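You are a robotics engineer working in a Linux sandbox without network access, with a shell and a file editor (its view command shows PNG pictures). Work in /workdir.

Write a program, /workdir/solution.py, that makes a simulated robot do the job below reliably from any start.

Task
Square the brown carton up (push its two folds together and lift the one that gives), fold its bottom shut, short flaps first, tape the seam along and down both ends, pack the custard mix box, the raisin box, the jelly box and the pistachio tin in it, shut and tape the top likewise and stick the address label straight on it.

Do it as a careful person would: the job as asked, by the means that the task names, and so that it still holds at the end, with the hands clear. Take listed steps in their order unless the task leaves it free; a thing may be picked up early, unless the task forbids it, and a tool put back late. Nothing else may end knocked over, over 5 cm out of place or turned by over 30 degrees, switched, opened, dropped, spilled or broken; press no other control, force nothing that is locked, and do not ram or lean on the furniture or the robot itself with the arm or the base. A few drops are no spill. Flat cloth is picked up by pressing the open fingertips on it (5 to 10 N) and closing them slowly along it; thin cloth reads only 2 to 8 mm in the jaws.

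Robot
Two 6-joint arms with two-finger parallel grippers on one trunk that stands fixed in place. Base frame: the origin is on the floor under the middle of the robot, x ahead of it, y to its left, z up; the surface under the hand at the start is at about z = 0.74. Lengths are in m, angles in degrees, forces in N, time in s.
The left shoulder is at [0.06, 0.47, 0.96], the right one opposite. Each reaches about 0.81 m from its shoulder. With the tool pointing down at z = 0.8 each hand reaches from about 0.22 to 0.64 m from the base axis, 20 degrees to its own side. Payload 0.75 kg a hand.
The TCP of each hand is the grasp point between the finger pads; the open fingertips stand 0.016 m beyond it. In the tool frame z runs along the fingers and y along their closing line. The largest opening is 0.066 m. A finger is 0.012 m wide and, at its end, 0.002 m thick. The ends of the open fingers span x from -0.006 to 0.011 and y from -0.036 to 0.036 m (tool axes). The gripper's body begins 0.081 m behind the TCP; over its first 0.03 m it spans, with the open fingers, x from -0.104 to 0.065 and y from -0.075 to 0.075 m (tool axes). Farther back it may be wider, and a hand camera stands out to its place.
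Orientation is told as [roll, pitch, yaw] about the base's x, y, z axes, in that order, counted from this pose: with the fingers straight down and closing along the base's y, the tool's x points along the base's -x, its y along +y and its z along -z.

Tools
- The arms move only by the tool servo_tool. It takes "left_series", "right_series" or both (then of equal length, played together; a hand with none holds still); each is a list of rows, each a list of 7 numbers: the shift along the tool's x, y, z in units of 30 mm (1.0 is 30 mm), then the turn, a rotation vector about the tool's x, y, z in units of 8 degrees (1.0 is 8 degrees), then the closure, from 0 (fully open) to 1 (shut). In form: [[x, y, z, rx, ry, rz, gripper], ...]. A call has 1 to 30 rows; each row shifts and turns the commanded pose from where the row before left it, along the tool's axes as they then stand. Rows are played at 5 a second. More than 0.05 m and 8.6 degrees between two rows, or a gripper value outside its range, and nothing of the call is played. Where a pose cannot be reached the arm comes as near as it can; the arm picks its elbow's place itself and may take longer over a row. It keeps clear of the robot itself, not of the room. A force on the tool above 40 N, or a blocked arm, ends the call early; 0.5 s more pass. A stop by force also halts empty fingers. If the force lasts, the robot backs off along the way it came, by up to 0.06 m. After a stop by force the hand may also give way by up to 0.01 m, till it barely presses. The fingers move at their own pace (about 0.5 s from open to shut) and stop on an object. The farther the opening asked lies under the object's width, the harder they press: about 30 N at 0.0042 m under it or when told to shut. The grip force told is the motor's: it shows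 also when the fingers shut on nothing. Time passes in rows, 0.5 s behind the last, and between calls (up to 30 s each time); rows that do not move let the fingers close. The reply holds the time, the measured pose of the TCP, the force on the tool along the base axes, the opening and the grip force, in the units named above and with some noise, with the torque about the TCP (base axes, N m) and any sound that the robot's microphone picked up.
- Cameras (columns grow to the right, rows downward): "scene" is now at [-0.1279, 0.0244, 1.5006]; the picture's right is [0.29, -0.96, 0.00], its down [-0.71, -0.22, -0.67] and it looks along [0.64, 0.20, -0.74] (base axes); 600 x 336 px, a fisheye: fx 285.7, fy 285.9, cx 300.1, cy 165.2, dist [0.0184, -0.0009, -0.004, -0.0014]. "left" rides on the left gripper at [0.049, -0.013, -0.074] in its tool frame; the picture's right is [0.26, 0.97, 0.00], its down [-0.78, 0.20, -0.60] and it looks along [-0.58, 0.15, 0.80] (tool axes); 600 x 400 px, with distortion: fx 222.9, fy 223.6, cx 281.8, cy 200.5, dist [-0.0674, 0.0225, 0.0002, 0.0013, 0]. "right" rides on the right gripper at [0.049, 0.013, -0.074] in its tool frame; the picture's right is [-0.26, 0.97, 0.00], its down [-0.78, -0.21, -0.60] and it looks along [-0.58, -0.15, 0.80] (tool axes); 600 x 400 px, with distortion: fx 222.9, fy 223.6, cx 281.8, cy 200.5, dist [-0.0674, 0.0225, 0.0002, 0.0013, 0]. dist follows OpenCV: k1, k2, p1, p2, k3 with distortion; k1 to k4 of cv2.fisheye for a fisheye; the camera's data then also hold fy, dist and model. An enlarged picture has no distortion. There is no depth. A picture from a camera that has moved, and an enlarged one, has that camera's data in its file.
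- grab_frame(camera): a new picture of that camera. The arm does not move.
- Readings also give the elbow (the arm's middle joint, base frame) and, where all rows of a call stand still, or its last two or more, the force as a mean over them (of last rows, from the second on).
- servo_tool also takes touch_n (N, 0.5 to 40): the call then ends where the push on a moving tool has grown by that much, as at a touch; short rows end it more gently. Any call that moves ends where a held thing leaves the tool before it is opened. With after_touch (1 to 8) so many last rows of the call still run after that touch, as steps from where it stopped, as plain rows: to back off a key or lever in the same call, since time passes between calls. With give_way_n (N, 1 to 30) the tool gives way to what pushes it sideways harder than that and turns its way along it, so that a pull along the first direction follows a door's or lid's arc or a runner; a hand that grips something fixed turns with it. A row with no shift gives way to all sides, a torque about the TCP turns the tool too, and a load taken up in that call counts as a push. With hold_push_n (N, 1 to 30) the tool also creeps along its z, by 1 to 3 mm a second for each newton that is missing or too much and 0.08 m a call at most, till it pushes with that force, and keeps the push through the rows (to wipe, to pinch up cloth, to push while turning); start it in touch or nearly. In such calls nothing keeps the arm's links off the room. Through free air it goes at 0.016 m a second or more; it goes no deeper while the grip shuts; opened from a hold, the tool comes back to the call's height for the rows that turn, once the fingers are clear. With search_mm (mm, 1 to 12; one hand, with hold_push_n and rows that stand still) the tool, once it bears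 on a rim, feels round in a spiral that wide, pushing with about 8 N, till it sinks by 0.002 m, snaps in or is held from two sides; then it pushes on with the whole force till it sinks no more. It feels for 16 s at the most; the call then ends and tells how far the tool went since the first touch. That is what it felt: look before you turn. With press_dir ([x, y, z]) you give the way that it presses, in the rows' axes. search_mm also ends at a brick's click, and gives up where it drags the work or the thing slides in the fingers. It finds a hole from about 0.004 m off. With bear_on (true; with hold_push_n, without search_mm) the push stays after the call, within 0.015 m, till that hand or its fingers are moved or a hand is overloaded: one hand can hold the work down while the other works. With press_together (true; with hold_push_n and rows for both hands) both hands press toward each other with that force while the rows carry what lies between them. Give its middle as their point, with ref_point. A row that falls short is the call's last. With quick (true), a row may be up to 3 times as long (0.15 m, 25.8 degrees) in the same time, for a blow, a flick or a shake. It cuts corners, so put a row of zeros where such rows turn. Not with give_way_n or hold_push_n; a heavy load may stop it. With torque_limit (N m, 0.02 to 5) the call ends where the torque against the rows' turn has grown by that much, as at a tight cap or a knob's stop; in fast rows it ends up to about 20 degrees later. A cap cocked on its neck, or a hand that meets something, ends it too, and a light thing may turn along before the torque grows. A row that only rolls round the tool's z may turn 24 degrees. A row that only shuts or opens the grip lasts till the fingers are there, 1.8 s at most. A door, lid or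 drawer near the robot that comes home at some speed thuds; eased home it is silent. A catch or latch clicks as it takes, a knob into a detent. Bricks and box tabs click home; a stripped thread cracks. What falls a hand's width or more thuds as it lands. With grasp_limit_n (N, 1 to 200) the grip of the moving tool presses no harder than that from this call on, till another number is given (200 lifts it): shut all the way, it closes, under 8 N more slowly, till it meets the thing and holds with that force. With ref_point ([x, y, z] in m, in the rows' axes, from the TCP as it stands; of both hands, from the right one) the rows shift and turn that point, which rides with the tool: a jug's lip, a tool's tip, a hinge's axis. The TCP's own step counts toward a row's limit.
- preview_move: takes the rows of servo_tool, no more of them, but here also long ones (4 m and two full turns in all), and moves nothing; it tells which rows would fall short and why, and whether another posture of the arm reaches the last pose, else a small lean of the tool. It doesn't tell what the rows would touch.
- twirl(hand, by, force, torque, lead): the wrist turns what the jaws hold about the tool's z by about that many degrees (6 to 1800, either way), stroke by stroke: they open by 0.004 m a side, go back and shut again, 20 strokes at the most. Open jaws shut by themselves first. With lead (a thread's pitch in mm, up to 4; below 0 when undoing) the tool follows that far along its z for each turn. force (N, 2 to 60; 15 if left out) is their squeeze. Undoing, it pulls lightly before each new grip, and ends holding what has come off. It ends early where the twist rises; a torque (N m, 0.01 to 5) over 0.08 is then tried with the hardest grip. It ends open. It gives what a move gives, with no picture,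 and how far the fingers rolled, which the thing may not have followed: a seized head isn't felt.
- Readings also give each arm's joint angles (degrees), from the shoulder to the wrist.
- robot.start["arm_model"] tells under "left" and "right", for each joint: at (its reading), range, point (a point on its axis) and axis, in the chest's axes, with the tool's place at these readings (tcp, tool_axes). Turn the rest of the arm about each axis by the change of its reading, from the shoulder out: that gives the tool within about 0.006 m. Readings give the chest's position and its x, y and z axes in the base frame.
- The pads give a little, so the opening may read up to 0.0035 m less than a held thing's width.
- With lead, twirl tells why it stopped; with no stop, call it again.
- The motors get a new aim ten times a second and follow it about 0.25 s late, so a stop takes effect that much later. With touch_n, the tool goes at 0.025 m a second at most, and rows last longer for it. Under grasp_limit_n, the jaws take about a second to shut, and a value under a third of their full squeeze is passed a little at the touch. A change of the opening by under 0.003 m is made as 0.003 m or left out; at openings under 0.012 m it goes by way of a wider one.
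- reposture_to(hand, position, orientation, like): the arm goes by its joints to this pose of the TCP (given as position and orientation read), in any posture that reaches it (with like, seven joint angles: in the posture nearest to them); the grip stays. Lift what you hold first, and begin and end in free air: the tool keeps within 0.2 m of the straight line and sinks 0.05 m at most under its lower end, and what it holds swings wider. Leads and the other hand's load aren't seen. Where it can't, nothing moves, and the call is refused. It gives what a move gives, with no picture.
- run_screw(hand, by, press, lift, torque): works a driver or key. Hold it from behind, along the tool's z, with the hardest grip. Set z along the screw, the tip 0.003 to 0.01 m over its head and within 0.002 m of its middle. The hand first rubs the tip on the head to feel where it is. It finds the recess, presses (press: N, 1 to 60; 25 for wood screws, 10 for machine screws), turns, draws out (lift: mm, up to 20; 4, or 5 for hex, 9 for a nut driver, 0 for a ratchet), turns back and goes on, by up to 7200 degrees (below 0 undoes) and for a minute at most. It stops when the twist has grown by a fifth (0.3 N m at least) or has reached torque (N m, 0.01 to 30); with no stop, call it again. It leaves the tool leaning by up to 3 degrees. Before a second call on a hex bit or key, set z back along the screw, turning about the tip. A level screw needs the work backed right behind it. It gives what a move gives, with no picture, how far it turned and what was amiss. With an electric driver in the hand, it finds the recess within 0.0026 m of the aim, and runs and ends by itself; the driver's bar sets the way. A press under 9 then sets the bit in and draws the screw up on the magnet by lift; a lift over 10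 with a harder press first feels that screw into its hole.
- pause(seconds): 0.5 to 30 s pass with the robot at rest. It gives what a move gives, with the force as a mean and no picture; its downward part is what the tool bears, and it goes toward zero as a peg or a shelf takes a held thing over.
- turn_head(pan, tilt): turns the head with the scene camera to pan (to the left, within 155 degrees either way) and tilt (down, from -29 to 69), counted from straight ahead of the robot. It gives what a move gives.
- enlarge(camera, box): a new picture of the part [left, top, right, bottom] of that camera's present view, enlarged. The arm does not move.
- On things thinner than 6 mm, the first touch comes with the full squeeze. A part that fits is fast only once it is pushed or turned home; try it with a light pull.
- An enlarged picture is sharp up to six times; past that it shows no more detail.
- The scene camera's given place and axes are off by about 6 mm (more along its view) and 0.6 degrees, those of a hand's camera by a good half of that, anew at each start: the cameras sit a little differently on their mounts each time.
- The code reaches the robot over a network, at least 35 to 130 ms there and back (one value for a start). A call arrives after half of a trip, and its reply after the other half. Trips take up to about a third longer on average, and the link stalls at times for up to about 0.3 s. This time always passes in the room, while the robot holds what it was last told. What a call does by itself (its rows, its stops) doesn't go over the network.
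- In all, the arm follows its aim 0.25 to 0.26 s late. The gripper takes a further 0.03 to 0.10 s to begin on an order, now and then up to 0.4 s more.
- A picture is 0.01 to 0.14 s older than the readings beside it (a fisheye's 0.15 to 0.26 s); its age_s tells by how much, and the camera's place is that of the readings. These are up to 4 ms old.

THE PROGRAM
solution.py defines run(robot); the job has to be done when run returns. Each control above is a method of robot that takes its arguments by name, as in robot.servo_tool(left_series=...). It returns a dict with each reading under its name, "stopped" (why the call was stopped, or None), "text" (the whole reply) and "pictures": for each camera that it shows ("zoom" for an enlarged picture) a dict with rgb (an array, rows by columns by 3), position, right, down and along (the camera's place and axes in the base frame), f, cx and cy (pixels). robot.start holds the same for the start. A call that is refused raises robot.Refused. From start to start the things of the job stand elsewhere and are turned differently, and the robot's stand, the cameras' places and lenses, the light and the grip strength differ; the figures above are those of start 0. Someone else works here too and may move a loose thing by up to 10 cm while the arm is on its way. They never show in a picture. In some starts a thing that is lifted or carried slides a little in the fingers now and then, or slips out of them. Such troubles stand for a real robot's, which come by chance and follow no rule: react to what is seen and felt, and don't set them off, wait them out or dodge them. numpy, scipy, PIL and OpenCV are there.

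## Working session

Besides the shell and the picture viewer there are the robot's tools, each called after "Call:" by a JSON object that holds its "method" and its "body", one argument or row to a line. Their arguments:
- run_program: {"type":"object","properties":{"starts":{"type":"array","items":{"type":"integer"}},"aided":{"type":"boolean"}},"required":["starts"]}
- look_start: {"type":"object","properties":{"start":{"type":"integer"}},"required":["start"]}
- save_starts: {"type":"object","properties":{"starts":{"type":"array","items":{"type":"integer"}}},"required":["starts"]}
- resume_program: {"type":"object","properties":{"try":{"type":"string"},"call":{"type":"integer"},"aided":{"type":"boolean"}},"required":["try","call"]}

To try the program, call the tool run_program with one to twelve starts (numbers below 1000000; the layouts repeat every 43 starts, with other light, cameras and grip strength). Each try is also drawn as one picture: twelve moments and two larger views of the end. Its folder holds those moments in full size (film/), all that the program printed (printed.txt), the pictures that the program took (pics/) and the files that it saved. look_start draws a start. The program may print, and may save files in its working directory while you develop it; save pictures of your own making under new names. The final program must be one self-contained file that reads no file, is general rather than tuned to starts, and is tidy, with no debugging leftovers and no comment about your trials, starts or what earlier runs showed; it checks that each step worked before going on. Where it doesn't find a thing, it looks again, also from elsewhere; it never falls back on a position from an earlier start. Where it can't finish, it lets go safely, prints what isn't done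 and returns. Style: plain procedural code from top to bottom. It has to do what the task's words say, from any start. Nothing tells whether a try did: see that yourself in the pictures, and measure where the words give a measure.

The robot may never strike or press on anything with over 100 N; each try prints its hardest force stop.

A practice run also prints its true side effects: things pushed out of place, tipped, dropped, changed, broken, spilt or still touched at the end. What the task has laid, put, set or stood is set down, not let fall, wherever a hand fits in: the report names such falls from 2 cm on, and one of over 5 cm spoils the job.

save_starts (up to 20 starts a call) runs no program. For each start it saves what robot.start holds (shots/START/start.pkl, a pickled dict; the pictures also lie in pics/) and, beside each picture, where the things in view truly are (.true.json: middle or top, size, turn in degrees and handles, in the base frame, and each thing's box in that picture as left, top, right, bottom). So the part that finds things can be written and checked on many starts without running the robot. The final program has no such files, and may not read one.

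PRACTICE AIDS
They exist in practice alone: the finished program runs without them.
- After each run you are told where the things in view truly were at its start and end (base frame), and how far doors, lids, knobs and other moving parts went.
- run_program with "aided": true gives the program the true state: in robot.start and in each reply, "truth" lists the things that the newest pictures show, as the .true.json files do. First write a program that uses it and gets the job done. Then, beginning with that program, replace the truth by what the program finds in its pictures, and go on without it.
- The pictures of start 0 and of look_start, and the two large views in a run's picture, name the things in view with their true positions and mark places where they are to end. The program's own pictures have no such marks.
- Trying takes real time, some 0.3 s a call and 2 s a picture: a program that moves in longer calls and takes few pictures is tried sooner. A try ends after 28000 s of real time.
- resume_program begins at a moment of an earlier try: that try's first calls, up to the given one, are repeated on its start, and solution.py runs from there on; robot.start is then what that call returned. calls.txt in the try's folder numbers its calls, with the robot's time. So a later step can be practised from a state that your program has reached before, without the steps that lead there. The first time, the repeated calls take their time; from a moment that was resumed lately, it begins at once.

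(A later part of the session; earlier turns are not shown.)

```bash
cd /workdir && cat s/25_survey.py s/30_carton.py
```

```text
# ---------------------------------------------------------------- the things and the first survey
# A place on the table is (x, y, heading).

GOODS = {'custard mix box': ('yellow', (0.095, 0.052, 0.042)), 'pistachio tin': ('green', (0.055, 0.055, 0.043)),
         'jelly box': ('red', (0.078, 0.05, 0.028)), 'raisin box': ('purple', (0.072, 0.046, 0.03))}
BOARD = TABLE + 0.01
PARKED = {'left': (vec(0.33, 0.5, 1.0), DOWN), 'right': (vec(0.3, -0.64, 1.0), DOWN)}


def park(*hands):
    swing(**{hand: PARKED[hand] for hand in hands})


def frame_at(place, height=TABLE):
    """Middle and lengthwise direction of a thing at that place."""
    return vec(place[0], place[1], height), vec(cos(place[2]), sin(place[2]), 0)


def goods_shape(name, place, foot):
    colour, size = GOODS[name]
    top, along = frame_at(place, foot + size[2])
    lit = size - vec(0.0008, 0.0008, 0.002)
    return [(colour, drum(top, Z, lit[0] / 2 - 0.001, lit[2] - 0.001) if 'tin' in name else block(top, along, lit))]


def flat_shape(place):
    """The place is the middle between the two folds, and its heading points to the left one."""
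    middle, along = frame_at(place)
    panels = ((0.13, (0, 0.004), (0.179, 0.004)), (0.127, (0.03, 0.01), (0.179, 0.005)), (0.13, (-0.182, 0.011), (0.03, 0.012)))
    return [('brown', np.array([middle + along * u + np.cross(along, Z) * v + Z * z for u, z in ends for v in (-half, half)]))
            for half, *ends in panels]


def gun_shape(middle, axes):
    x, y, z = axes.T
    handle = np.array([middle + x * a + y * b + z * c
                       for a in (-0.1525, -0.0255) for b in (-0.0273, -0.0066) for c in (-0.014, 0.016)])
    return [('orange', drum(middle + x * 0.0364 + y * 0.0096 + z * 0.027, z, 0.0525, 0.0485)), ('red', handle)]


def lying_gun(place):
    return gun_shape(vec(place[0], place[1], TABLE + 0.029), rot(Z, place[2]))


def survey_poses(hand, targets, count):
    """Poses that look at the targets from postures as unlike each other as may be."""
    options = []
    for target in targets:
        for bearing in range(0, 360, 45):
            for rise in (45, 72):
                for roll in range(20, 360, 60):
                    pose = looking_at(hand, target, rot(Z, bearing) @ (X * cos(rise) + Z * sin(rise)), 0.28, rot(Z, roll) @ X)
                    q = solve(hand, pose)
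                    if (allowed(q) and 28 < q[4] < 112 and 40 < q[2] < 135 and np.abs(q[[3, 5]]).max() < 130
                            and 0.22 < pose[0][0] < 0.52 and clears(hand, q)):
                        options.append((q * (2, 2, 2, 1, 1, 0.6), pose))
    chosen = [min(options, key=lambda option: option[0][3] ** 2 + option[0][5] ** 2)]
    while len(chosen) < count:
        chosen.append(max(options, key=lambda option: min(np.linalg.norm(option[0] - q) for q, _ in chosen)))
    return [pose for _, pose in sorted(chosen, key=lambda option: option[0][5])]


def shape_of(name, place):
    if name in GOODS:
        return goods_shape(name, place, BOARD)
    return flat_shape(place) if name == 'carton' else lying_gun(place)


def find_thing(name, near=None):
    """Place of a thing as it lies at the start, sought near its last place or over its part of the table."""
    region, reach, headings = {'carton': ((0.4, -0.15, 90), 0.3, range(0, 180, 6)),
                               'tape gun': ((0.45, -0.52, 0), 0.3, range(0, 360, 10))
                               }.get(name, ((0.38, 0.2, 0), 0.33, range(0, 180, 10)))
    guess, reach = (vec(*region), reach) if near is None else (near, 0.13)
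    return find(name, lambda place: shape_of(name, place), guess, reach=reach, headings=headings)


def calibrate(pictures, places):
    """Finds how the joints and the cameras stand off their readings, and with that the places of the things."""
    def unpack(numbers):
        return (dict(zip(HANDS, numbers[:12].reshape(2, 6))), dict(zip(HANDS + ('scene',), numbers[12:30].reshape(3, 6))),
                dict(zip(places, numbers[30:].reshape(-1, 3))))

    def scene(numbers):
        offsets, mounts, spots = unpack(numbers)
        shape = [solid for name, place in spots.items() for solid in shape_of(name, place)]
        return [(placed(p, mounts[p['camera']], offsets.get(p['camera'])), shape) for p in pictures]

    guess = np.concatenate([np.zeros(30)] + list(places.values()))
    spread = ([0.4, 0.4, 0.4, 1, 1.5, 3.5] * 2 + ([0.002] * 3 + [0.3] * 3) * 2 + [0.005] * 3 + [0.5] * 3
              + [0.01, 0.01, 5] * len(places))
    numbers, share, _ = fit(scene, guess, spread, (0.025, 0.02, 0.012, 0.008, 0.005, 0.004))
    return unpack(numbers), share


def survey():
    """Finds the things, and looks at them with both hands to learn where the hands truly are."""
    park(*HANDS)
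    turn_head(-4, 52)
    places = {name: find_thing(name) for name in (*GOODS, 'carton', 'tape gun')}
    for _ in range(3):
        goods = vec(*np.mean([places[name][:2] for name in GOODS], 0), BOARD + 0.02)
        carton, gun = frame_at(places['carton'])[0], frame_at(places['tape gun'], TABLE + 0.03)[0]
        pictures = []
        for hand, targets in (('left', [goods, (goods + carton) / 2]), ('right', [carton, gun, (goods + carton) / 2])):
            for pose in survey_poses(hand, targets, 7):
                swing(**{hand: pose}, wait=3)
                pictures.append(grab(hand))
            park(hand)
        whole = grab('scene')
        pictures += [enlarge(whole, goods, 0.19), enlarge(whole, carton, 0.24), enlarge(whole, gun, 0.19)]
        moved = [name for name in places if not lies_at(pictures[-3:], shape_of(name, places[name]))]
        places.update({name: find_thing(name, places[name]) for name in moved})
        if moved:
            continue
        (offsets, mounts, spots), share = calibrate(pictures, places)
        print('CAL', share, offsets, mounts)
        if share > 0.55:
            state.update(mounts=mounts, places=spots, goods={name: np.append(spots[name], BOARD) for name in GOODS})
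            for hand in HANDS:
                arms[hand].update(offset=offsets[hand], joints=arms[hand]['joints'] + offsets[hand])
                arms[hand]['aim'] = chain(hand, arms[hand]['joints'])[0]
            return
    raise RuntimeError('the pictures of the hands and the head do not agree')


def lies_at(pictures, shape):
    """Whether the pictures show the shape where it is thought to be."""
    shift, share, count = measure(pictures, lambda shift: [(colour, corners + vec(*shift, 0)) for colour, corners in shape],
                                  (0, 0), (0.005, 0.005), (0.006, 0.004))
    print('  lies', np.round(shift * 1000, 1), round(share, 2), count)
    return share > 0.35 and count > 10 and np.linalg.norm(shift) < 0.004
# ---------------------------------------------------------------- the carton

LENGTH, WIDTH, WALL, FLAP = 0.21, 0.15, 0.106, 0.075
BOTTOM_UP, UPRIGHT, SHUT = WALL + FLAP, WALL + 0.004, 0.003


def carton_shape(numbers, rim, lying=False):
    """The numbers are the place, the shear and the inward angles of the left, right, far and near upper flap.

    A lying carton has its rim towards the robot, and its place is under the middle of that rim.
    """
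    middle, along = frame_at(numbers)
    ahead = np.cross(along, Z)
    foot, across, up = (middle + ahead * rim + Z * 0.078, Z, -ahead) if lying else (middle, ahead, Z)
    across = across * cos(numbers[3]) + along * sin(numbers[3])
    shape = [np.array([foot + along * u + across * v + up * w
                       for u in (-0.108, 0.108) for v in (-0.0775, 0.0775) for w in (0.002, rim)])]
    for angle, out, half, side, span, length in zip(
            numbers[4:], (along, -along, across, -across), (0.107, 0.107, 0.077, 0.077),
            (across, across, along, along), (0.0715, 0.0715, 0.103, 0.103), (0.073, 0.073, 0.079, 0.079)):
        shape.append(np.array([foot + up * rim + out * half + side * span * s + (up * cos(angle) - out * sin(angle)) * r
                               for s in (-1, 1) for r in (0, length)]))
    return [('brown', corners) for corners in shape]


def find_carton(place, rim, flaps=(0, 0, 0, 0), lying=False, shear=3):
    """The carton near a place; `flaps` is empty when it is shut."""
    def shape_at(numbers):
        return carton_shape(numbers, rim + SHUT * (len(flaps) == 0), lying)

    numbers = find('carton', shape_at, vec(*place[:3], 0, *flaps), [0.01, 0.01, 5, shear] + [10] * len(flaps), least=0.58)
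    centre, along = frame_at(numbers)
    state['heap'] = (centre, 0.2, 0.16) if lying else (centre, 0.17, rim + FLAP * bool(len(flaps)))
    state['box'] = {'centre': centre, 'along': along, 'rim': rim, 'place': numbers[:3], 'shear': numbers[3],
                    'flaps': numbers[4:], 'lying': lying, 'shape': shape_at(numbers)}
    return state['box']


def find_again():
    """The carton as it was last seen, wherever it is now."""
    box = state['box']
    return find_carton(box['place'], box['rim'], box['flaps'], box['lying'])


def check_unmoved(what, shape):
    if not lies_at([close_up(grab('scene'), shape)], shape):
        print('MOVED?', what)


def leaning(towards, degrees, x):
    """Tool axes with the fingers down and the hand leaning towards a level direction."""
    return tool_axes(-Z * cos(degrees) - towards * sin(degrees), x)


def find_flat(near):
    """Place of the flat carton, with its heading pointing away from the printed wall."""
    place = find_thing('carton', near)
    picture = close_up(grab('scene'), flat_shape(place))
    middle, along = frame_at(place, TABLE + 0.008)
    u, v = np.meshgrid(np.arange(0.05, 0.15, 0.001), np.arange(-0.035, 0.035, 0.001))
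    walls = [sample(picture['value'], project(picture, middle + side * along * u[..., None] + np.cross(along, Z) * v[..., None]))
             for side in (-1, 1)]
    ink = [np.nanmean(np.abs(np.diff(np.log(wall + 0.02)))) for wall in walls]
    print('ink', np.round(ink, 4))
    place = place + vec(0, 0, 180 * (ink[1] > ink[0]))
    return measure([picture], flat_shape, place, (0.01, 0.01, 5))[0]


def carry_flat(place, goal):
    """Takes the flat carton between the fingertips, by two opposite edges, and slides it towards the goal."""
    turn = wrap(goal[2] - place[2])
    quarters = np.round((90 - np.clip(turn / 2, -40, 40) - place[2]) / 90)
    first, half = wrap(place[2] + 90 * quarters), 0.13 if quarters % 2 else 0.18
    turn = np.clip(first + turn, 42, 138) - first
    shift = np.append(goal[:2] - place[:2], turn)
    at_thin_fold = {0: 'left', 2: 'right'}.get(quarters % 4)
    aside = np.clip(0.27 - place[0] + half * abs(cos(first)) + 0.03, 0, 0.07)

    def hands(share, out=0.0, up=0.0, force=0.0):
        middle, across = frame_at(vec(*place[:2], first) + shift * share, TABLE + up)
        ahead = np.cross(across, Z)
        poses = {hand: in_reach(hand, middle + ahead * aside + across * SIDE[hand] * (half + 0.002 + out)
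                                + Z * (0.002 if hand == at_thin_fold else 0.005), tool_axes(-Z, -ahead)) for hand in HANDS}
        return dict(poses, push={hand: -(across * SIDE[hand] + Z * 0.3 * (hand == at_thin_fold)) * force for hand in HANDS})

    arms['left']['grip'] = arms['right']['grip'] = 1.0
    swing(**hands(0, 0.012, 0.12))
    move(**hands(0, 0.012, 0.025), speed=0.02)
    settle(*HANDS)
    if lies_at([close_up(grab('scene'), flat_shape(place))], flat_shape(place)):
        move(**hands(0, 0.012), speed=0.008, free=False)
        for share in np.linspace(0, 1, 2 + int(abs(turn) / 15)):
            move(**hands(share, force=6), speed=0.008, turn=3, free=False)
            brief(f'carry {share:.1f} {T("back wall")["centre"]} {T("inside")["yaw"]}')
            if np.linalg.norm(read_pose('left')[0] - read_pose('right')[0]) < 2 * half - 0.008:
                break
        move(**hands(share, 0.012), speed=0.006, free=False)
    move(shifted('left', Z * 0.14), shifted('right', Z * 0.14), speed=0.02)


def goods_edge():
    return min(shape_of(name, state['places'][name])[0][1][:, 1].min() for name in GOODS)


def fold_travel(place):
    """How far the left fold has to go to the right while the carton rises, to leave the left hand room."""
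    middle, along = frame_at(place)
    return np.clip((middle + along * 0.18)[1] - min(-0.04, goods_edge() - 0.175), 0.03, 0.125)


def room_at(place):
    """The least gap that the flat carton and the hands at its folds would have at that place."""
    middle, along = frame_at(place)
    solids = [corners[::len(corners) // 16 + 1] for name in (*GOODS, 'tape gun') for _, corners in shape_of(name, state['places'][name])]
    points = np.vstack([np.linspace(corners[:, None], corners[None], 5).reshape(-1, 3) for corners in solids]) - middle
    u, v = points @ along, np.abs(points @ np.cross(along, Z))
    gaps = [np.maximum(np.abs(u - centre) - length, v - width).min() for centre, length, width in ((-0.04, 0.29, 0.03), (0.01, 0.2, 0.14))]
    foot = middle + along * (0.18 - fold_travel(place))
    return min(*gaps, 0.712 - np.linalg.norm((foot - shoulder('left'))[:2]))


def lay_ready():
    """Brings the flat carton to where both hands can work on it. Gives its place."""
    goal = max((vec(x, y, angle) for x in np.arange(0.36, 0.42, 0.01) for y in np.arange(-0.26, -0.04, 0.01) for angle in range(81, 104, 4)),
               key=lambda place: min(room_at(place), 0.018) - np.abs(place - (0.395, -0.12, 93)) @ (0.03, 0.01, 0.0002))
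    place = state['places']['carton']
    for _ in range(7):
        place = find_flat(place)
        print('flat', place, room_at(place), 'goal', goal, room_at(goal))
        if (np.abs(wrap(place - goal)) < (0.025, 0.04, 11)).all() and room_at(place) > min(room_at(goal), 0.014) - 0.009:
            return place
        carry_flat(place, goal)
        park(*HANDS)
        place = goal
    raise RuntimeError('the flat carton cannot be brought into place')


def square_up(place):
    """Pushes the two folds together, lifts the right one and bends the tube past square."""
    middle, along = frame_at(place)
    ahead, travel = np.cross(along, Z), fold_travel(place)
    left_fold, right_fold = middle + along * 0.18, middle - along * 0.18

    def left_at(point, tilt=22):
        return in_reach('left', point, leaning(along, tilt, -ahead))

    def right_at(point, tilt=35):
        return point, leaning(-along, tilt, -ahead)

    arms['left']['grip'] = arms['right']['grip'] = 1.0
    swing(left_at(left_fold + along * 0.012 + Z * 0.15), right_at(right_fold - along * 0.012 + Z * 0.15))
    move(left_at(left_fold + along * 0.012 + Z * 0.02), right_at(right_fold - along * 0.012 + Z * 0.02))
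    check_unmoved('carton', flat_shape(place))
    low = {'left': left_at(left_fold + along * 0.003 + Z * 0.002), 'right': right_at(right_fold + Z * 0.008)}
    move(left_at(low['left'][0] + along * 0.009), right_at(low['right'][0] - along * 0.012), speed=0.008)
    for force in (3, 15):
        move(**low, speed=0.004, wait=2, push={'left': -along * force, 'right': along * force}, free=False)
    for angle, force, share, left_tilt, right_tilt in (
            (9, 15, 0, 22, 35), (20, 12, 0, 22, 35), (30, 9, 0, 22, 40), (45, 6, 0.1, 22, 45), (54, 4, 0.45, 24, 48),
            (62, 4, 0.75, 30, 50), (75, 3, 0.95, 44, 50), (90, 3, 1, 46, 40), (98, 3, 1, 46, 30)):
        foot = left_fold - along * travel * share
        rise = (Z * sin(angle) - along * cos(angle)) * np.interp(angle, (30, 55), (0, 0.008))
        fold = foot - along * (LENGTH + WIDTH * cos(angle)) + Z * (0.006 + WIDTH * sin(angle))
        move(left_at(foot + rise + along * 0.002 + Z * 0.002, left_tilt), right_at(fold, right_tilt), speed=0.008,
             push={'left': -along * force, 'right': unit(foot - fold) * force}, free=False)
    corner = foot - along * LENGTH + Z * 0.004

    def lean_on(angle, force):
        move(right=right_at(corner + WIDTH * (Z * sin(angle) - along * cos(angle)), 15), speed=0.01,
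             push={'right': unit(along * 0.25 - Z) * force}, free=False)

    lean_on(100, 8)
    move(left=[shifted('left', along * 0.06 + Z * 0.08), left_at(foot + along * 0.2 + Z * 0.25)], speed=0.02)
    for angle in (110, 122, 134):
        lean_on(angle, 5)
    pause(10)
    for angle in (120, 105, 97):
        lean_on(angle, 1)
    move(right=shifted('right', Z * 0.03), speed=0.008)
    move(right=shifted('right', Z * 0.1))


def stand_up(box, goal):
    """Takes the open carton by the long flap that ends up on the far side, and stands it at the goal."""
    along, ahead = box['along'], np.cross(box['along'], Z)
    turn = wrap(goal[2] - box['place'][2])
    middle, goal_along = frame_at(goal)
    last_edge = middle - np.cross(goal_along, Z) * WIDTH / 2
    if box['lying']:
        first_edge = box['centre'] + along * WIDTH / 2 * sin(box['shear']) + ahead * box['rim']
        stages = [(angle, 1 - cos(angle), min(1, angle / 60), lift)
                  for angle, lift in zip(range(0, 91, 10), (0, 0, 0.005, 0.01, 0.012, 0.012, 0.012, 0.012, 0.01, 0.006))]
    else:
        first_edge = box['centre'] - ahead * WIDTH / 2
        stages = [(90, 0, 0, 0), (90, 0, 0, 0.006), (90, 1, 1, 0.006)]

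    def grasp(angle, shifted_by, turned_by, lift, back=0.0):
        side = rot(Z, turn * turned_by) @ along
        tube = rot(side, angle) @ np.column_stack([np.cross(side, Z), side, Z])
        hinge = first_edge + (last_edge - first_edge) * shifted_by + tube @ vec(-box['rim'], 0, WIDTH + 0.005)
        fingers = rot(side, max(18, angle + 2)) @ np.cross(side, Z)
        return hinge + Z * lift - fingers * (0.019 + back), tool_axes(fingers, -side)

    arms['right']['grip'] = 0.0
    swing(right=grasp(*stages[0][:3], 0.1 * box['lying'], 0.095))
    move(right=grasp(*stages[0], 0.095), speed=0.02)
    check_unmoved('carton', box['shape'])
    move(right=grasp(*stages[0]), speed=0.015)
    pinch_card('right')
    move(right=[grasp(*stage) for stage in stages[1:]], speed=0.015, turn=5)
    move(right=grasp(90, 1, 1, -0.002), speed=0.004, free=False)
    jaws(right=0)
    move(right=shifted('right', Z * 0.09), speed=0.02)


def pinch_card(hand):
    jaws(**{hand: 1}, grasp_limit_n=200)
    brief(f'pinch {read_gap(hand)}')
    if not 0.0012 < read_gap(hand) < 0.006:
        raise RuntimeError('the fingers have missed the flap')


def box_point(box, u, v, z):
    """A point by its place along the seam, across it and over the rim."""
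    return box['centre'] + box['along'] * u + np.cross(box['along'], Z) * v + Z * (box['rim'] + z)


def fold_short_flaps(box):
    """Folds both short flaps in at once, and leaves the open right hand on the two of them."""
    along = box['along']
    ahead = np.cross(along, Z)
    aside = rot(Z, 4) @ along

    def left(angle, radius, v=0.0, out=0.0):
        u = LENGTH / 2 + 0.005 * cos(angle) - radius * sin(angle) + out
        return box_point(box, u, v, radius * cos(angle) - 0.002), leaning(aside, 55, -aside)

    def right(angle, v=0.0, out=0.0, radius=0.068):
        u = 0.033 - LENGTH / 2 - 0.003 * cos(angle) + (radius + 0.003) * sin(angle) - out
        return box_point(box, u, v, radius * cos(angle) - 0.002), tool_axes(-Z, -ahead)

    arms['left']['grip'], arms['right']['grip'] = 1.0, 0.0
    swing(left(0, 0.13, out=0.03), right(0, out=0.025, radius=0.13))
    check_unmoved('carton', box['shape'])
    move(left(0, 0.06, out=0.02), right(0, out=0.02, radius=0.064), speed=0.015)
    settle(*HANDS)
    for left_angle, radius, right_angle, v in ((0, 0.06, 0, 0), (20, 0.06, 20, 0), (45, 0.056, 40, 0), (70, 0.05, 55, 0.015),
                                               (97, 0.045, 70, 0.03), (97, 0.045, 94, 0.03)):
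        force = 3.0 * (left_angle > 0)
        move(left(left_angle, radius, -v), right(right_angle, v), speed=0.006, free=False,
             push={'left': (-along * cos(left_angle) - Z * sin(left_angle)) * force * 1.2,
                   'right': (along * cos(right_angle) - Z * sin(right_angle)) * force})
        brief(f'{left_angle} {fl(box)}')
    move(left=[shifted('left', along * 0.01 + Z * 0.03), shifted('left', along * 0.09 + Z * 0.06)], speed=0.015)
    brief(fl(box))


def fold_long_flaps(box):
    """Turns the near flap over the short ones, folds the far one and leaves the open right hand on the seam."""
    along = box['along']
    ahead = np.cross(along, Z)

    def pinch(angle, back=0.0):
        up = Z * cos(angle) + ahead * sin(angle)
        fingers = -up * cos(75) - along * sin(75)
        return box_point(box, 0.064, -WIDTH / 2 - 0.002, 0) + up * 0.046 - fingers * back, tool_axes(fingers, -up)

    def astride(z):
        return box_point(box, -0.005, 0, z), leaning(-along, 15, along)

    def far(angle, radius, lean, out=0.0):
        tip = box_point(box, -0.005, WIDTH / 2 + 0.004 - radius * sin(angle) + out, radius * cos(angle) + 0.002 * sin(angle))
        return tip - (ahead * cos(lean) - Z * sin(lean)) * 0.033, rot(along, lean) @ astride(0)[1]

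    arms['left']['grip'] = 0.0
    far_open, near_open = box['flaps'][2:]
    swing(left=pinch(near_open, 0.08), flipped=['left'])
    settle('left')
    move(left=pinch(near_open), speed=0.015)
    pinch_card('left')
    move(left=[pinch(angle) for angle in np.linspace(near_open, 56, 7)], turn=4, free=False)
    brief(f'{fl(box)}')
    move(right=[shifted('right', Z * 0.11), far(far_open, 0.1, 0, 0.02), far(far_open, 0.06, 15, 0.02)], speed=0.02)
    brief(fl(box))
    for angle, radius, lean in ((far_open, 0.06, 15), (far_open / 2 + 8, 0.06, 15), (15, 0.062, 15), (30, 0.062, 15), (42, 0.062, 15), (52, 0.057, 8)):
        force = (-ahead * cos(angle) - Z * sin(angle)) * 6.2 * (angle > far_open)
        move(arms['left']['aim'], far(angle, radius, lean), speed=0.006, free=False,
             push={'left': -force * vec(1, 1, 0) - Z * 6, 'right': force - Z * 2 * (angle > 10)})
        LAST.clear(); brief(f'{angle} {fl(box)}')
    move(arms['left']['aim'], astride(0.034), speed=0.006, free=False, push={'right': -Z * 8 - ahead * 3, 'left': ahead * 2})
    LAST.clear(); brief(fl(box))
    jaws(left=0.65)
    move(left=pinch(52, 0.1), speed=0.015)
    brief(fl(box))
    move(right=astride(0.002), speed=0.006, free=False, push={'right': -Z * 16})
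    brief(fl(box))


def take_over_seam(box):
    """The open left hand holds both long flaps down, and the right one lets go."""
    def astride(z, out=0.0):
        return box_point(box, 0.07 + out, 0, z), leaning(box['along'], 42, box['along'])

    arms['left']['grip'] = 0.0
    swing(left=astride(0.06, 0.06))
    move(left=astride(0.02), speed=0.02)
    move(left=astride(0.003), speed=0.006, free=False, push={'left': -Z * 14})
    arms['left']['holds'] = 'flaps'
    move(right=shifted('right', Z * 0.01), speed=0.005, free=False)
    move(right=shifted('right', Z * 0.06 - box['along'] * 0.04), speed=0.02)


def slide(box, goal):
    """Slides the standing carton between the open hands, each astride one of two opposite corners."""
    turn = wrap(goal[2] - box['place'][2])
    height = box['rim'] - 0.035

    def hands(share, out=0.0, up=0.0, force=0.0):
        along = rot(Z, turn * share) @ box['along']
        middle = box['centre'] + (frame_at(goal)[0] - box['centre']) * share + Z * (height + up)
        corner = along * 0.11 + np.cross(along, Z) * 0.077
        way = rot(Z, -45) @ along
        tips = corner + way * (out - 0.033)
        return {'left': (middle + tips + along * up, leaning(way, 55, way)),
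                'right': (middle - tips, leaning(-way, 17, -way)),
                'push': {'left': -unit(corner) * force, 'right': unit(corner) * force}}

    arms['left']['grip'] = arms['right']['grip'] = 0.0
    swing(**hands(0, 0.045, 0.07))
    check_unmoved('carton', box['shape'])
    move(**hands(0, 0.045), speed=0.02)
    move(**hands(0, force=3), speed=0.008, free=False)
    for share in (0.25, 0.5, 0.75, 1):
        move(**hands(share, force=3), speed=0.01, turn=3, free=False, wait=int(share))
        brief(fl(box))
    move(**hands(1, 0.045), speed=0.012, free=False)
    move(**hands(1, 0.045, 0.07))


def tip_over(box):
    """Lays the carton on its far wall: the left hand presses its foot down, the right one leads its near top edge."""
    along = box['along']
    ahead = np.cross(along, Z)
    foot = box['centre'] + ahead * 0.077

    def astride(angle, back=0.0):
        skew = 30 + angle * 0.38
        tips = ahead * (0.033 * cos(skew) - 0.154) + Z * (0.185 - 0.033 * sin(skew)) - along * 0.015
        lean = rot(along, angle - skew)
        return foot + rot(along, angle) @ tips + lean @ Z * (0.002 + back), lean @ leaning(-along, 50, along)

    def press(angle, up=0.0):
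        tip = along * 0.025 - ahead * 0.018 + Z * (0.185 + up)
        return foot + rot(along, angle) @ tip, leaning(along, 45, along)

    arms['left']['grip'], arms['right']['grip'] = 0.85, 0.0
    swing(press(0, 0.05), astride(0, 0.07))
    check_unmoved('carton', box['shape'])
    move(press(0, 0.015), astride(0, 0.01), speed=0.01)
    move(left=press(0), speed=0.005, free=False, push={'left': -Z * 6})
    for a in (6, 12, 18, 24):
        move(press(a), astride(a), speed=0.006, free=False, wait=0, push={'left': rot(along, a) @ -Z * (6 - a / 8)})
        brief(f"{a} tilt={T('back wall')['axis']} {T('inside')['top']}")
    move(left=[press(24, 0.03), shifted('left', along * 0.15 + Z * 0.08 - ahead * 0.06)], speed=0.02)
    for a in range(30,91,10):
        move(right=astride(a), speed=0.01, turn=4, free=False, wait=0); brief(f"{a} tilt={T('back wall')['axis']} {T('inside')['top']}")
    move(right=shifted('right', Z * 0.05 + ahead * 0.01), speed=0.01)
    move(right=shifted('right', Z * 0.04 - ahead * 0.12))


def spread_flaps(box):
    """Bends both long flaps outwards, so that a hand fits between them."""
    along = box['along']
    ahead = np.cross(along, Z)

    def hands(angle, inside=0.0, up=0.0, force=0.0):
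        v, z = WIDTH / 2 - 0.004 + 0.06 * sin(angle) - inside, 0.06 * cos(angle) + 0.003 * sin(angle) + up
        return {'left': (box_point(box, 0.066 + up, v, z), leaning(along, 43, along)),
                'right': (box_point(box, 0.06, -v, z), leaning(-along, 20, along)),
                'push': {hand: (ahead * SIDE[hand] * cos(angle) - Z * sin(angle)) * force for hand in HANDS}}

    arms['left']['grip'] = arms['right']['grip'] = 1.0
    swing(**hands(0, 0.02, 0.06))
    check_unmoved('carton', box['shape'])
    move(**hands(0, 0.02), speed=0.015)
    for angle in (0, 20, 40, 58):
        move(**hands(angle, force=3 * (angle > 0)), speed=0.008, free=False)
        brief(f'{angle} {fl(box)}')
    pause(8)
    move(**hands(25, 0.02), speed=0.01, free=False)
    move(**hands(25, 0.02, 0.08))
    brief(fl(box))
```

```bash
cd /workdir && cat s/40_tape.py s/50_pack.py
```

```text
# ---------------------------------------------------------------- taping
# The gun's axes: x from the handle to the roller, z along the roll's axle.

ROLLER, GUN_GRIP = vec(0.1415, -0.0505, 0), vec(-0.04, -0.017, -0.019)
GUN_HAND = leaning(-X, 4, X)
GUN_WAY = vec(0.38, -0.47, TABLE + 0.3)
GUN_OUTLINE = np.array([(x, y, z) for x, y in ((0.15, -0.06), (0.08, 0.04), (0.03, 0.062), (-0.153, -0.03))
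                        for z in (-0.029, 0.029)])


def held_gun(numbers):
    """The gun's middle and axes in the tool's axes, from how it has turned and slid in the fingers."""
    axes = GUN_HAND.T @ Rotation.from_rotvec(np.radians(numbers[:3])).as_matrix()
    return -axes @ (GUN_GRIP + numbers[3:]), axes


def gun_grip(place):
    middle, axes = vec(place[0], place[1], TABLE + 0.029), rot(Z, place[2])
    tips = middle + axes @ GUN_GRIP
    for skew in (0, 3, -3, 6, -6, 9, -9, 12, -12):
        hand = rot(Z, skew) @ axes @ GUN_HAND
        postures = [solve('right', (tips + Z * up, hand)) for up in (0, 0.1, 0.2)]
        if all(allowed(q) and abs(q[5] - postures[0][5]) < 90 and abs(q[5]) < 167 for q in postures):
            return tips, hand
    raise RuntimeError('the tape gun lies out of reach')


def on_gun_way(tips, axes):
    """The pose half way between the gun's place and the carton, with the wrist rolled as at the gun's place."""
    return GUN_WAY, rot(Z, -heading(tips - shoulder('right'))) @ axes


def take_gun():
    """Lifts the gun in a light grip, so that its nose sinks till the handle lies against the hand."""
    place = state['places']['tape gun']
    arms['right']['grip'] = 0.0
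    for _ in range(6):
        tips, axes = gun_grip(place)
        swing(right=(tips + Z * 0.11, axes), wait=3)
        near = sight('right', lying_gun, place, (0.01, 0.01, 5), 0.06, place[2] + np.arange(-30, 31, 6))
        if near is None:
            park('right')
            place = find_thing('tape gun', place)
            continue
        place, before = near, tips
        tips, axes = gun_grip(place)
        if np.linalg.norm(tips - before) > 0.02 or abs(solve('right', (tips, axes))[5] - arms['right']['joints'][5]) > 30:
            continue
        move(right=(tips + Z * 0.05, axes), speed=0.015)
        settle('right')
        if lies_at([grab('right')], lying_gun(place)) and move(right=(tips, axes), speed=0.006, touch_n=8):
            jaws(right=1, grasp_limit_n=14)
            brief(f'gun {read_gap("right")} {state["reply"]["right_finger_force"]}')
            if 0.016 < read_gap('right') < 0.028:
                state['places']['tape gun'] = place
                hold_gun(vec(0, 47, 0, 0, 0, 0))
                move(right=(tips + Z * 0.02, axes), speed=0.005)
                move(right=(tips + Z * 0.155, axes), speed=0.015)
                jaws(right=1, grasp_limit_n=200)
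                brief(f'gun {read_gap("right")} {state["reply"]["right_finger_force"]}')
                move(right=[(tips + Z * 0.2, axes), on_gun_way(tips, axes)], speed=0.02)
                return
            jaws(right=0)
        move(right=shifted('right', Z * 0.08), speed=0.015)
    raise RuntimeError('the tape gun cannot be picked up')


def hold_gun(numbers):
    middle, axes = held_gun(numbers)
    state['gun'] = numbers
    arms['right'].update(holds='tape gun', point=middle + axes @ ROLLER, load=middle + GUN_OUTLINE @ axes.T)


def measure_gun():
    """Sees how the gun sits in the fingers."""
    tips, hand = read_pose('right')

    def shape_at(numbers):
        middle, axes = held_gun(numbers)
        return gun_shape(tips + hand @ middle, hand @ axes)

    pictures = [close_up(grab('scene'), shape_at(state['gun'])), grab('right')]
    spread = (2, 8, 2, 0.006, 0.001, 0.004)
    numbers, share, count = max((measure(pictures, shape_at, state['gun'] + vec(0, more, 0, 0, 0, 0), spread)
                                 for more in (-10, 0, 10)), key=lambda found: found[2])
    for p in pictures: seen(p, shape_at, numbers, share, count)
    if share < 0.35 or not 35 < numbers[1] < 60:
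        raise RuntimeError('the tape gun does not sit right in the hand')
    hold_gun(numbers)


def gun_at(box, u, z, lean):
    """The hand's pose with the roller over the seam and the handle leaning along it."""
    down = -Z * cos(lean) - box['along'] * sin(lean)
    axle = np.cross(Z, box['along'])
    axes = np.column_stack([down, np.cross(axle, down), axle]) @ held_gun(state['gun'])[1].T
    return box_point(box, u, 0, z) - axes @ arms['right']['point'], axes


def roller_place(box):
    """Where the roller is: along the seam, across it and over the rim."""
    tips, axes = read_pose('right')
    offset = tips + axes @ arms['right']['point'] - box_point(box, 0, 0, 0)
    return vec(offset @ box['along'], offset @ np.cross(box['along'], Z), offset[2])


def roll(box, u, z, lean, push=np.zeros(3), speed=0.006):
    """Leads the roller there, steering it back to the seam, and gives the sounds that were heard."""
    state['heard'] = ''
    tips, axes = gun_at(box, u, z, lean)
    move(right=(tips + np.cross(box['along'], Z) * state['steer'], axes), speed=speed, free=False, push={'right': push})
    state['steer'] = np.clip(state['steer'] - 0.5 * roller_place(box)[1], -0.01, 0.01)
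    gun_note(f'{u} {z} {state["heard"]} {ints(roller_place(box)*1000)} L{ints(read_pose("left")[0]*1000)}')
    return state['heard']


def hold_corner(box):
    """The left hand makes way for the gun and presses on the far left corner instead."""
    way = rot(Z, -47) @ box['along']

    def corner(z, out=0.0):
        return box_point(box, 0.06, 0.06, z) + way * out, leaning(way, 62, way)

    back_off('left', 0.018)
    arms['left']['grip'] = 0.8
    move(left=[corner(0.03, 0.03), corner(0.015)], speed=0.015)
    move(left=corner(0.004), speed=0.005, free=False, push={'left': -Z * 12})


def back_off(hand, distance):
    """Takes the load off the fingertips and draws them back."""
    move(**{hand: arms[hand]['aim']}, free=False)
    move(**{hand: shifted(hand, unit(Z * 0.5 - arms[hand]['aim'][1][:, 2]) * distance)}, speed=0.006, free=False)


def tape_right_end(box):
    along = box['along']
    swing(right=gun_at(box, -0.21, 0.03, -20), turn=8, wait=3)
    measure_gun()
    gun_note('hang')
    move(right=gun_at(box, -0.14, -0.046, -35), speed=0.02)
    settle('right')
    state['steer'] = 0.0
    roll(box, -0.122, -0.046, -35, along * 3, 0.005)
    for force in (5, 7, 9, 11):
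        roll(box, -0.122, -0.046, -35, along * force, 0.005)
        if 'rip' in roll(box, -0.122, -0.025, -35, along * force, 0.005):
            break
    else:
        raise RuntimeError('the tape does not stick to the right end')
    for u, z, lean, push in ((-0.122, 0, -35, along * force), (-0.118, 0.016, -30, along * 4), (-0.112, 0.028, -22, along),
                             (-0.1, 0.026, -15, 0 * Z), (-0.1, 0.015, -10, -Z * 8),
                             (-0.07, 0.015, -5, along - Z * 8), (-0.03, 0.015, 0, along - Z * 8)):
        roll(box, u, z, lean, push)


def tape_left_end(box):
    along = box['along']
    for u, z, lean, push in ((0.02, 0.015, 20, -Z * 8), (0.06, 0.015, 35, -Z * 8), (0.085, 0.015, 45, -Z * 7),
                             (0.108, 0.012, 52, -Z * 4), (0.124, -0.004, 57, -Z * 2)):
        roll(box, u, z, lean, push)
    for top in (-0.012, -0.018, -0.024, -0.03):
        roll(box, 0.126, top, 59)
        if roller_place(box)[2] < -0.005:
            break
    heard = ''
    for force in (9, 11, 13):
        heard += roll(box, 0.122, top, 59, -along * force, 0.004) + roll(box, 0.122, top - 0.028, 59, -along * force, 0.004)
        if 'rip' in heard:
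            break
    else:
        raise RuntimeError('the tape does not stick to the left end')
    for lean in (52, 46, 41, 36, 31, 26):
        if 'snap' not in heard:
            top -= 0.003
            heard = roll(box, 0.122, top - 0.028, lean, -along * 6, 0.004)
    if 'snap' not in heard:
        raise RuntimeError('the tape is not cut')
    roll(box, 0.145, top - 0.024, 42)
    move(right=[gun_at(box, 0.16, 0.04, 25), gun_at(box, 0.1, 0.1, 0), gun_at(box, -0.2, 0.1, -10)], speed=0.02)


def put_gun_back():
    """Sets the gun's nose on the table and lowers the handle."""
    tips, axes = gun_grip(state['places']['tape gun'])
    forward = unit(axes[:, 0] * vec(1, 1, 0))
    nose = vec(*(tips + forward * 0.19)[:2], TABLE)

    def lowered(angle, up=0.0):
        return nose + rot(np.cross(Z, forward), angle) @ (tips - nose) + Z * up, axes

    swing(right=on_gun_way(tips, axes), turn=8)
    move(right=lowered(50, 0.03))
    move(right=[lowered(angle) for angle in (50, 40, 30, 20, 10, 0)], speed=0.01, free=False)
    release('right')
    move(right=shifted('right', Z * 0.13))


def covered(picture, points, across):
    """Whether tape, which is deeper in colour than the card beside it, lies on both sides of these points."""
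    beside, on = (np.array([sample(picture['saturation'], project(picture, points + across * v)) for v in (-far, far)])
                  for far in (0.055, 0.006))
    print('  tape', np.round(np.nanmedian(beside), 2), np.round(on.min(0), 1))
    return (on > 1.3 * np.nanmedian(beside)).mean() > 0.85


def is_taped(box):
    """Looks along the seam and at the left end with the head, and at the right end with the right hand."""
    across = np.cross(box['along'], Z)
    seam = np.linspace(box_point(box, -0.1, 0, SHUT), box_point(box, 0.1, 0, SHUT), 14)
    left, right = (np.linspace(box_point(box, u, 0, -0.004), box_point(box, u, 0, -0.028), 5) for u in (0.108, -0.108))
    picture = close_up(grab('scene'), box['shape'])
    arms['right']['grip'] = 0.0
    swing(right=looking_at('right', right[-1] - Z * 0.05, unit(Z * 1.3 - box['along']), 0.3, box['along']), wait=3)
    seen_from_right = grab('right')
    park('right')
    return covered(picture, seam, across) & covered(picture, left, across) & covered(seen_from_right, right, across)
# ---------------------------------------------------------------- packing

HANDOVER = vec(0.29, -0.035, 0, TABLE)
FLOOR = TABLE + 0.008


def roomiest(hand, poses):
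    """Of several poses, the one that leaves the joints most room."""
    def room(pose):
        joints = solve(hand, pose)
        if joints is None:
            return -999
        return min((joints - JOINT_LOW).min(), (JOINT_HIGH - joints).min(), 40) - abs(joints[5]) / 100
    return max(poses, key=room)


def goods_grip(name, numbers, side, lean):
    """The hand over a thing at (x, y, heading, foot), with its camera towards that side."""
    return frame_at(numbers, numbers[3] + GOODS[name][1][2] - 0.016)[0], leaning(-side, lean, side)


def take_goods(hand, name, numbers, lean):
    """Looks, picks the thing up and lifts it a little. Gives its corners in the tool's axes."""
    def shape_at(numbers):
        return goods_shape(name, numbers, numbers[3])

    def grip(numbers):
        along = frame_at(numbers)[1]
        sides = (X, -X, Y, -Y)[:2 if lean else 4] if 'tin' in name else (along, -along)
        return roomiest(hand, [goods_grip(name, numbers, side, lean) for side in sides])

    spread, headings = (0.01, 0.01, 5, 0.005), range(0, 180, 10)
    for _ in range(6):
        place, axes = grip(numbers)
        arms[hand]['grip'] = 0.0
        swing(**{hand: (place + Z * 0.07, axes)}, wait=3)
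        near = sight(hand, shape_at, numbers, spread, 0.06, headings)
        if near is None:
            park(hand)
            numbers = find(name, shape_at, numbers, (0.01, 0.01, 5, 0.0001), headings=headings)
            continue
        numbers, before = near, place
        place, axes = grip(numbers)
        if np.linalg.norm(place - before) > 0.02 or np.linalg.norm(rotvec(axes.T @ arms[hand]['aim'][1])) > 25:
            continue
        move(**{hand: (place + Z * 0.028, axes)}, speed=0.015)
        settle(hand)
        if lies_at([grab(hand)], shape_at(numbers)) and move(**{hand: (place, axes)}, speed=0.006, touch_n=8):
            jaws(**{hand: 1}, grasp_limit_n=10)
            brief(f'take {name} {read_gap(hand)}')
            place, axes = read_pose(hand)
            held = (shape_at(numbers)[0][1] - place) @ axes
            if abs(read_gap(hand) - GOODS[name][1][1]) < 0.006 and move(**{hand: shifted(hand, Z * 0.03)}, speed=0.01):
                arms[hand].update(holds=name, load=held)
                return
            release(hand)
        move(**{hand: shifted(hand, Z * 0.07)}, speed=0.015)
    raise RuntimeError(f'the {name} cannot be picked up')


def set_down(hand, pose, height):
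    """Lowers what the hand holds from that height till it stands, lets go and rises again."""
    place, axes = pose
    swing(**{hand: (place + Z * height, axes)})
    settle(hand); grab(hand); brief(f'over {read_gap(hand)}')
    done = move(**{hand: (place + Z * 0.012, axes)}, speed=0.006, touch_n=8)
    brief(f'near {done}')
    move(**{hand: (place - Z * 0.001, axes)}, speed=0.004, free=False)
    brief('down')
    release(hand)
    move(**{hand: (place + Z * height, axes)}, speed=0.015)


def hand_over(hand, name):
    """Sets the thing down where both hands reach it."""
    lean = 10 * (hand == 'right')
    set_down(hand, roomiest(hand, [goods_grip(name, HANDOVER, side, lean) for side in (X, -X)]), 0.06)
    state['goods'][name] = HANDOVER
    park(hand)


def pack(name, end, foot):
    """Puts the thing into one end of the carton, that high over its floor."""
    box = bring_to(BENCH)
    if state['goods'][name] is not HANDOVER:
        take_goods('left', name, state['goods'][name], 0)
        hand_over('left', name)
    take_goods('right', name, HANDOVER, 10)
    inside = vec(*box_point(box, 0.046 * end, 0, 0)[:2], 0, FLOOR + foot)
    set_down('right', goods_grip(name, inside, box['along'] * end, 10), 0.21 - foot)
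    park('right')
    print(inbox(name))
```

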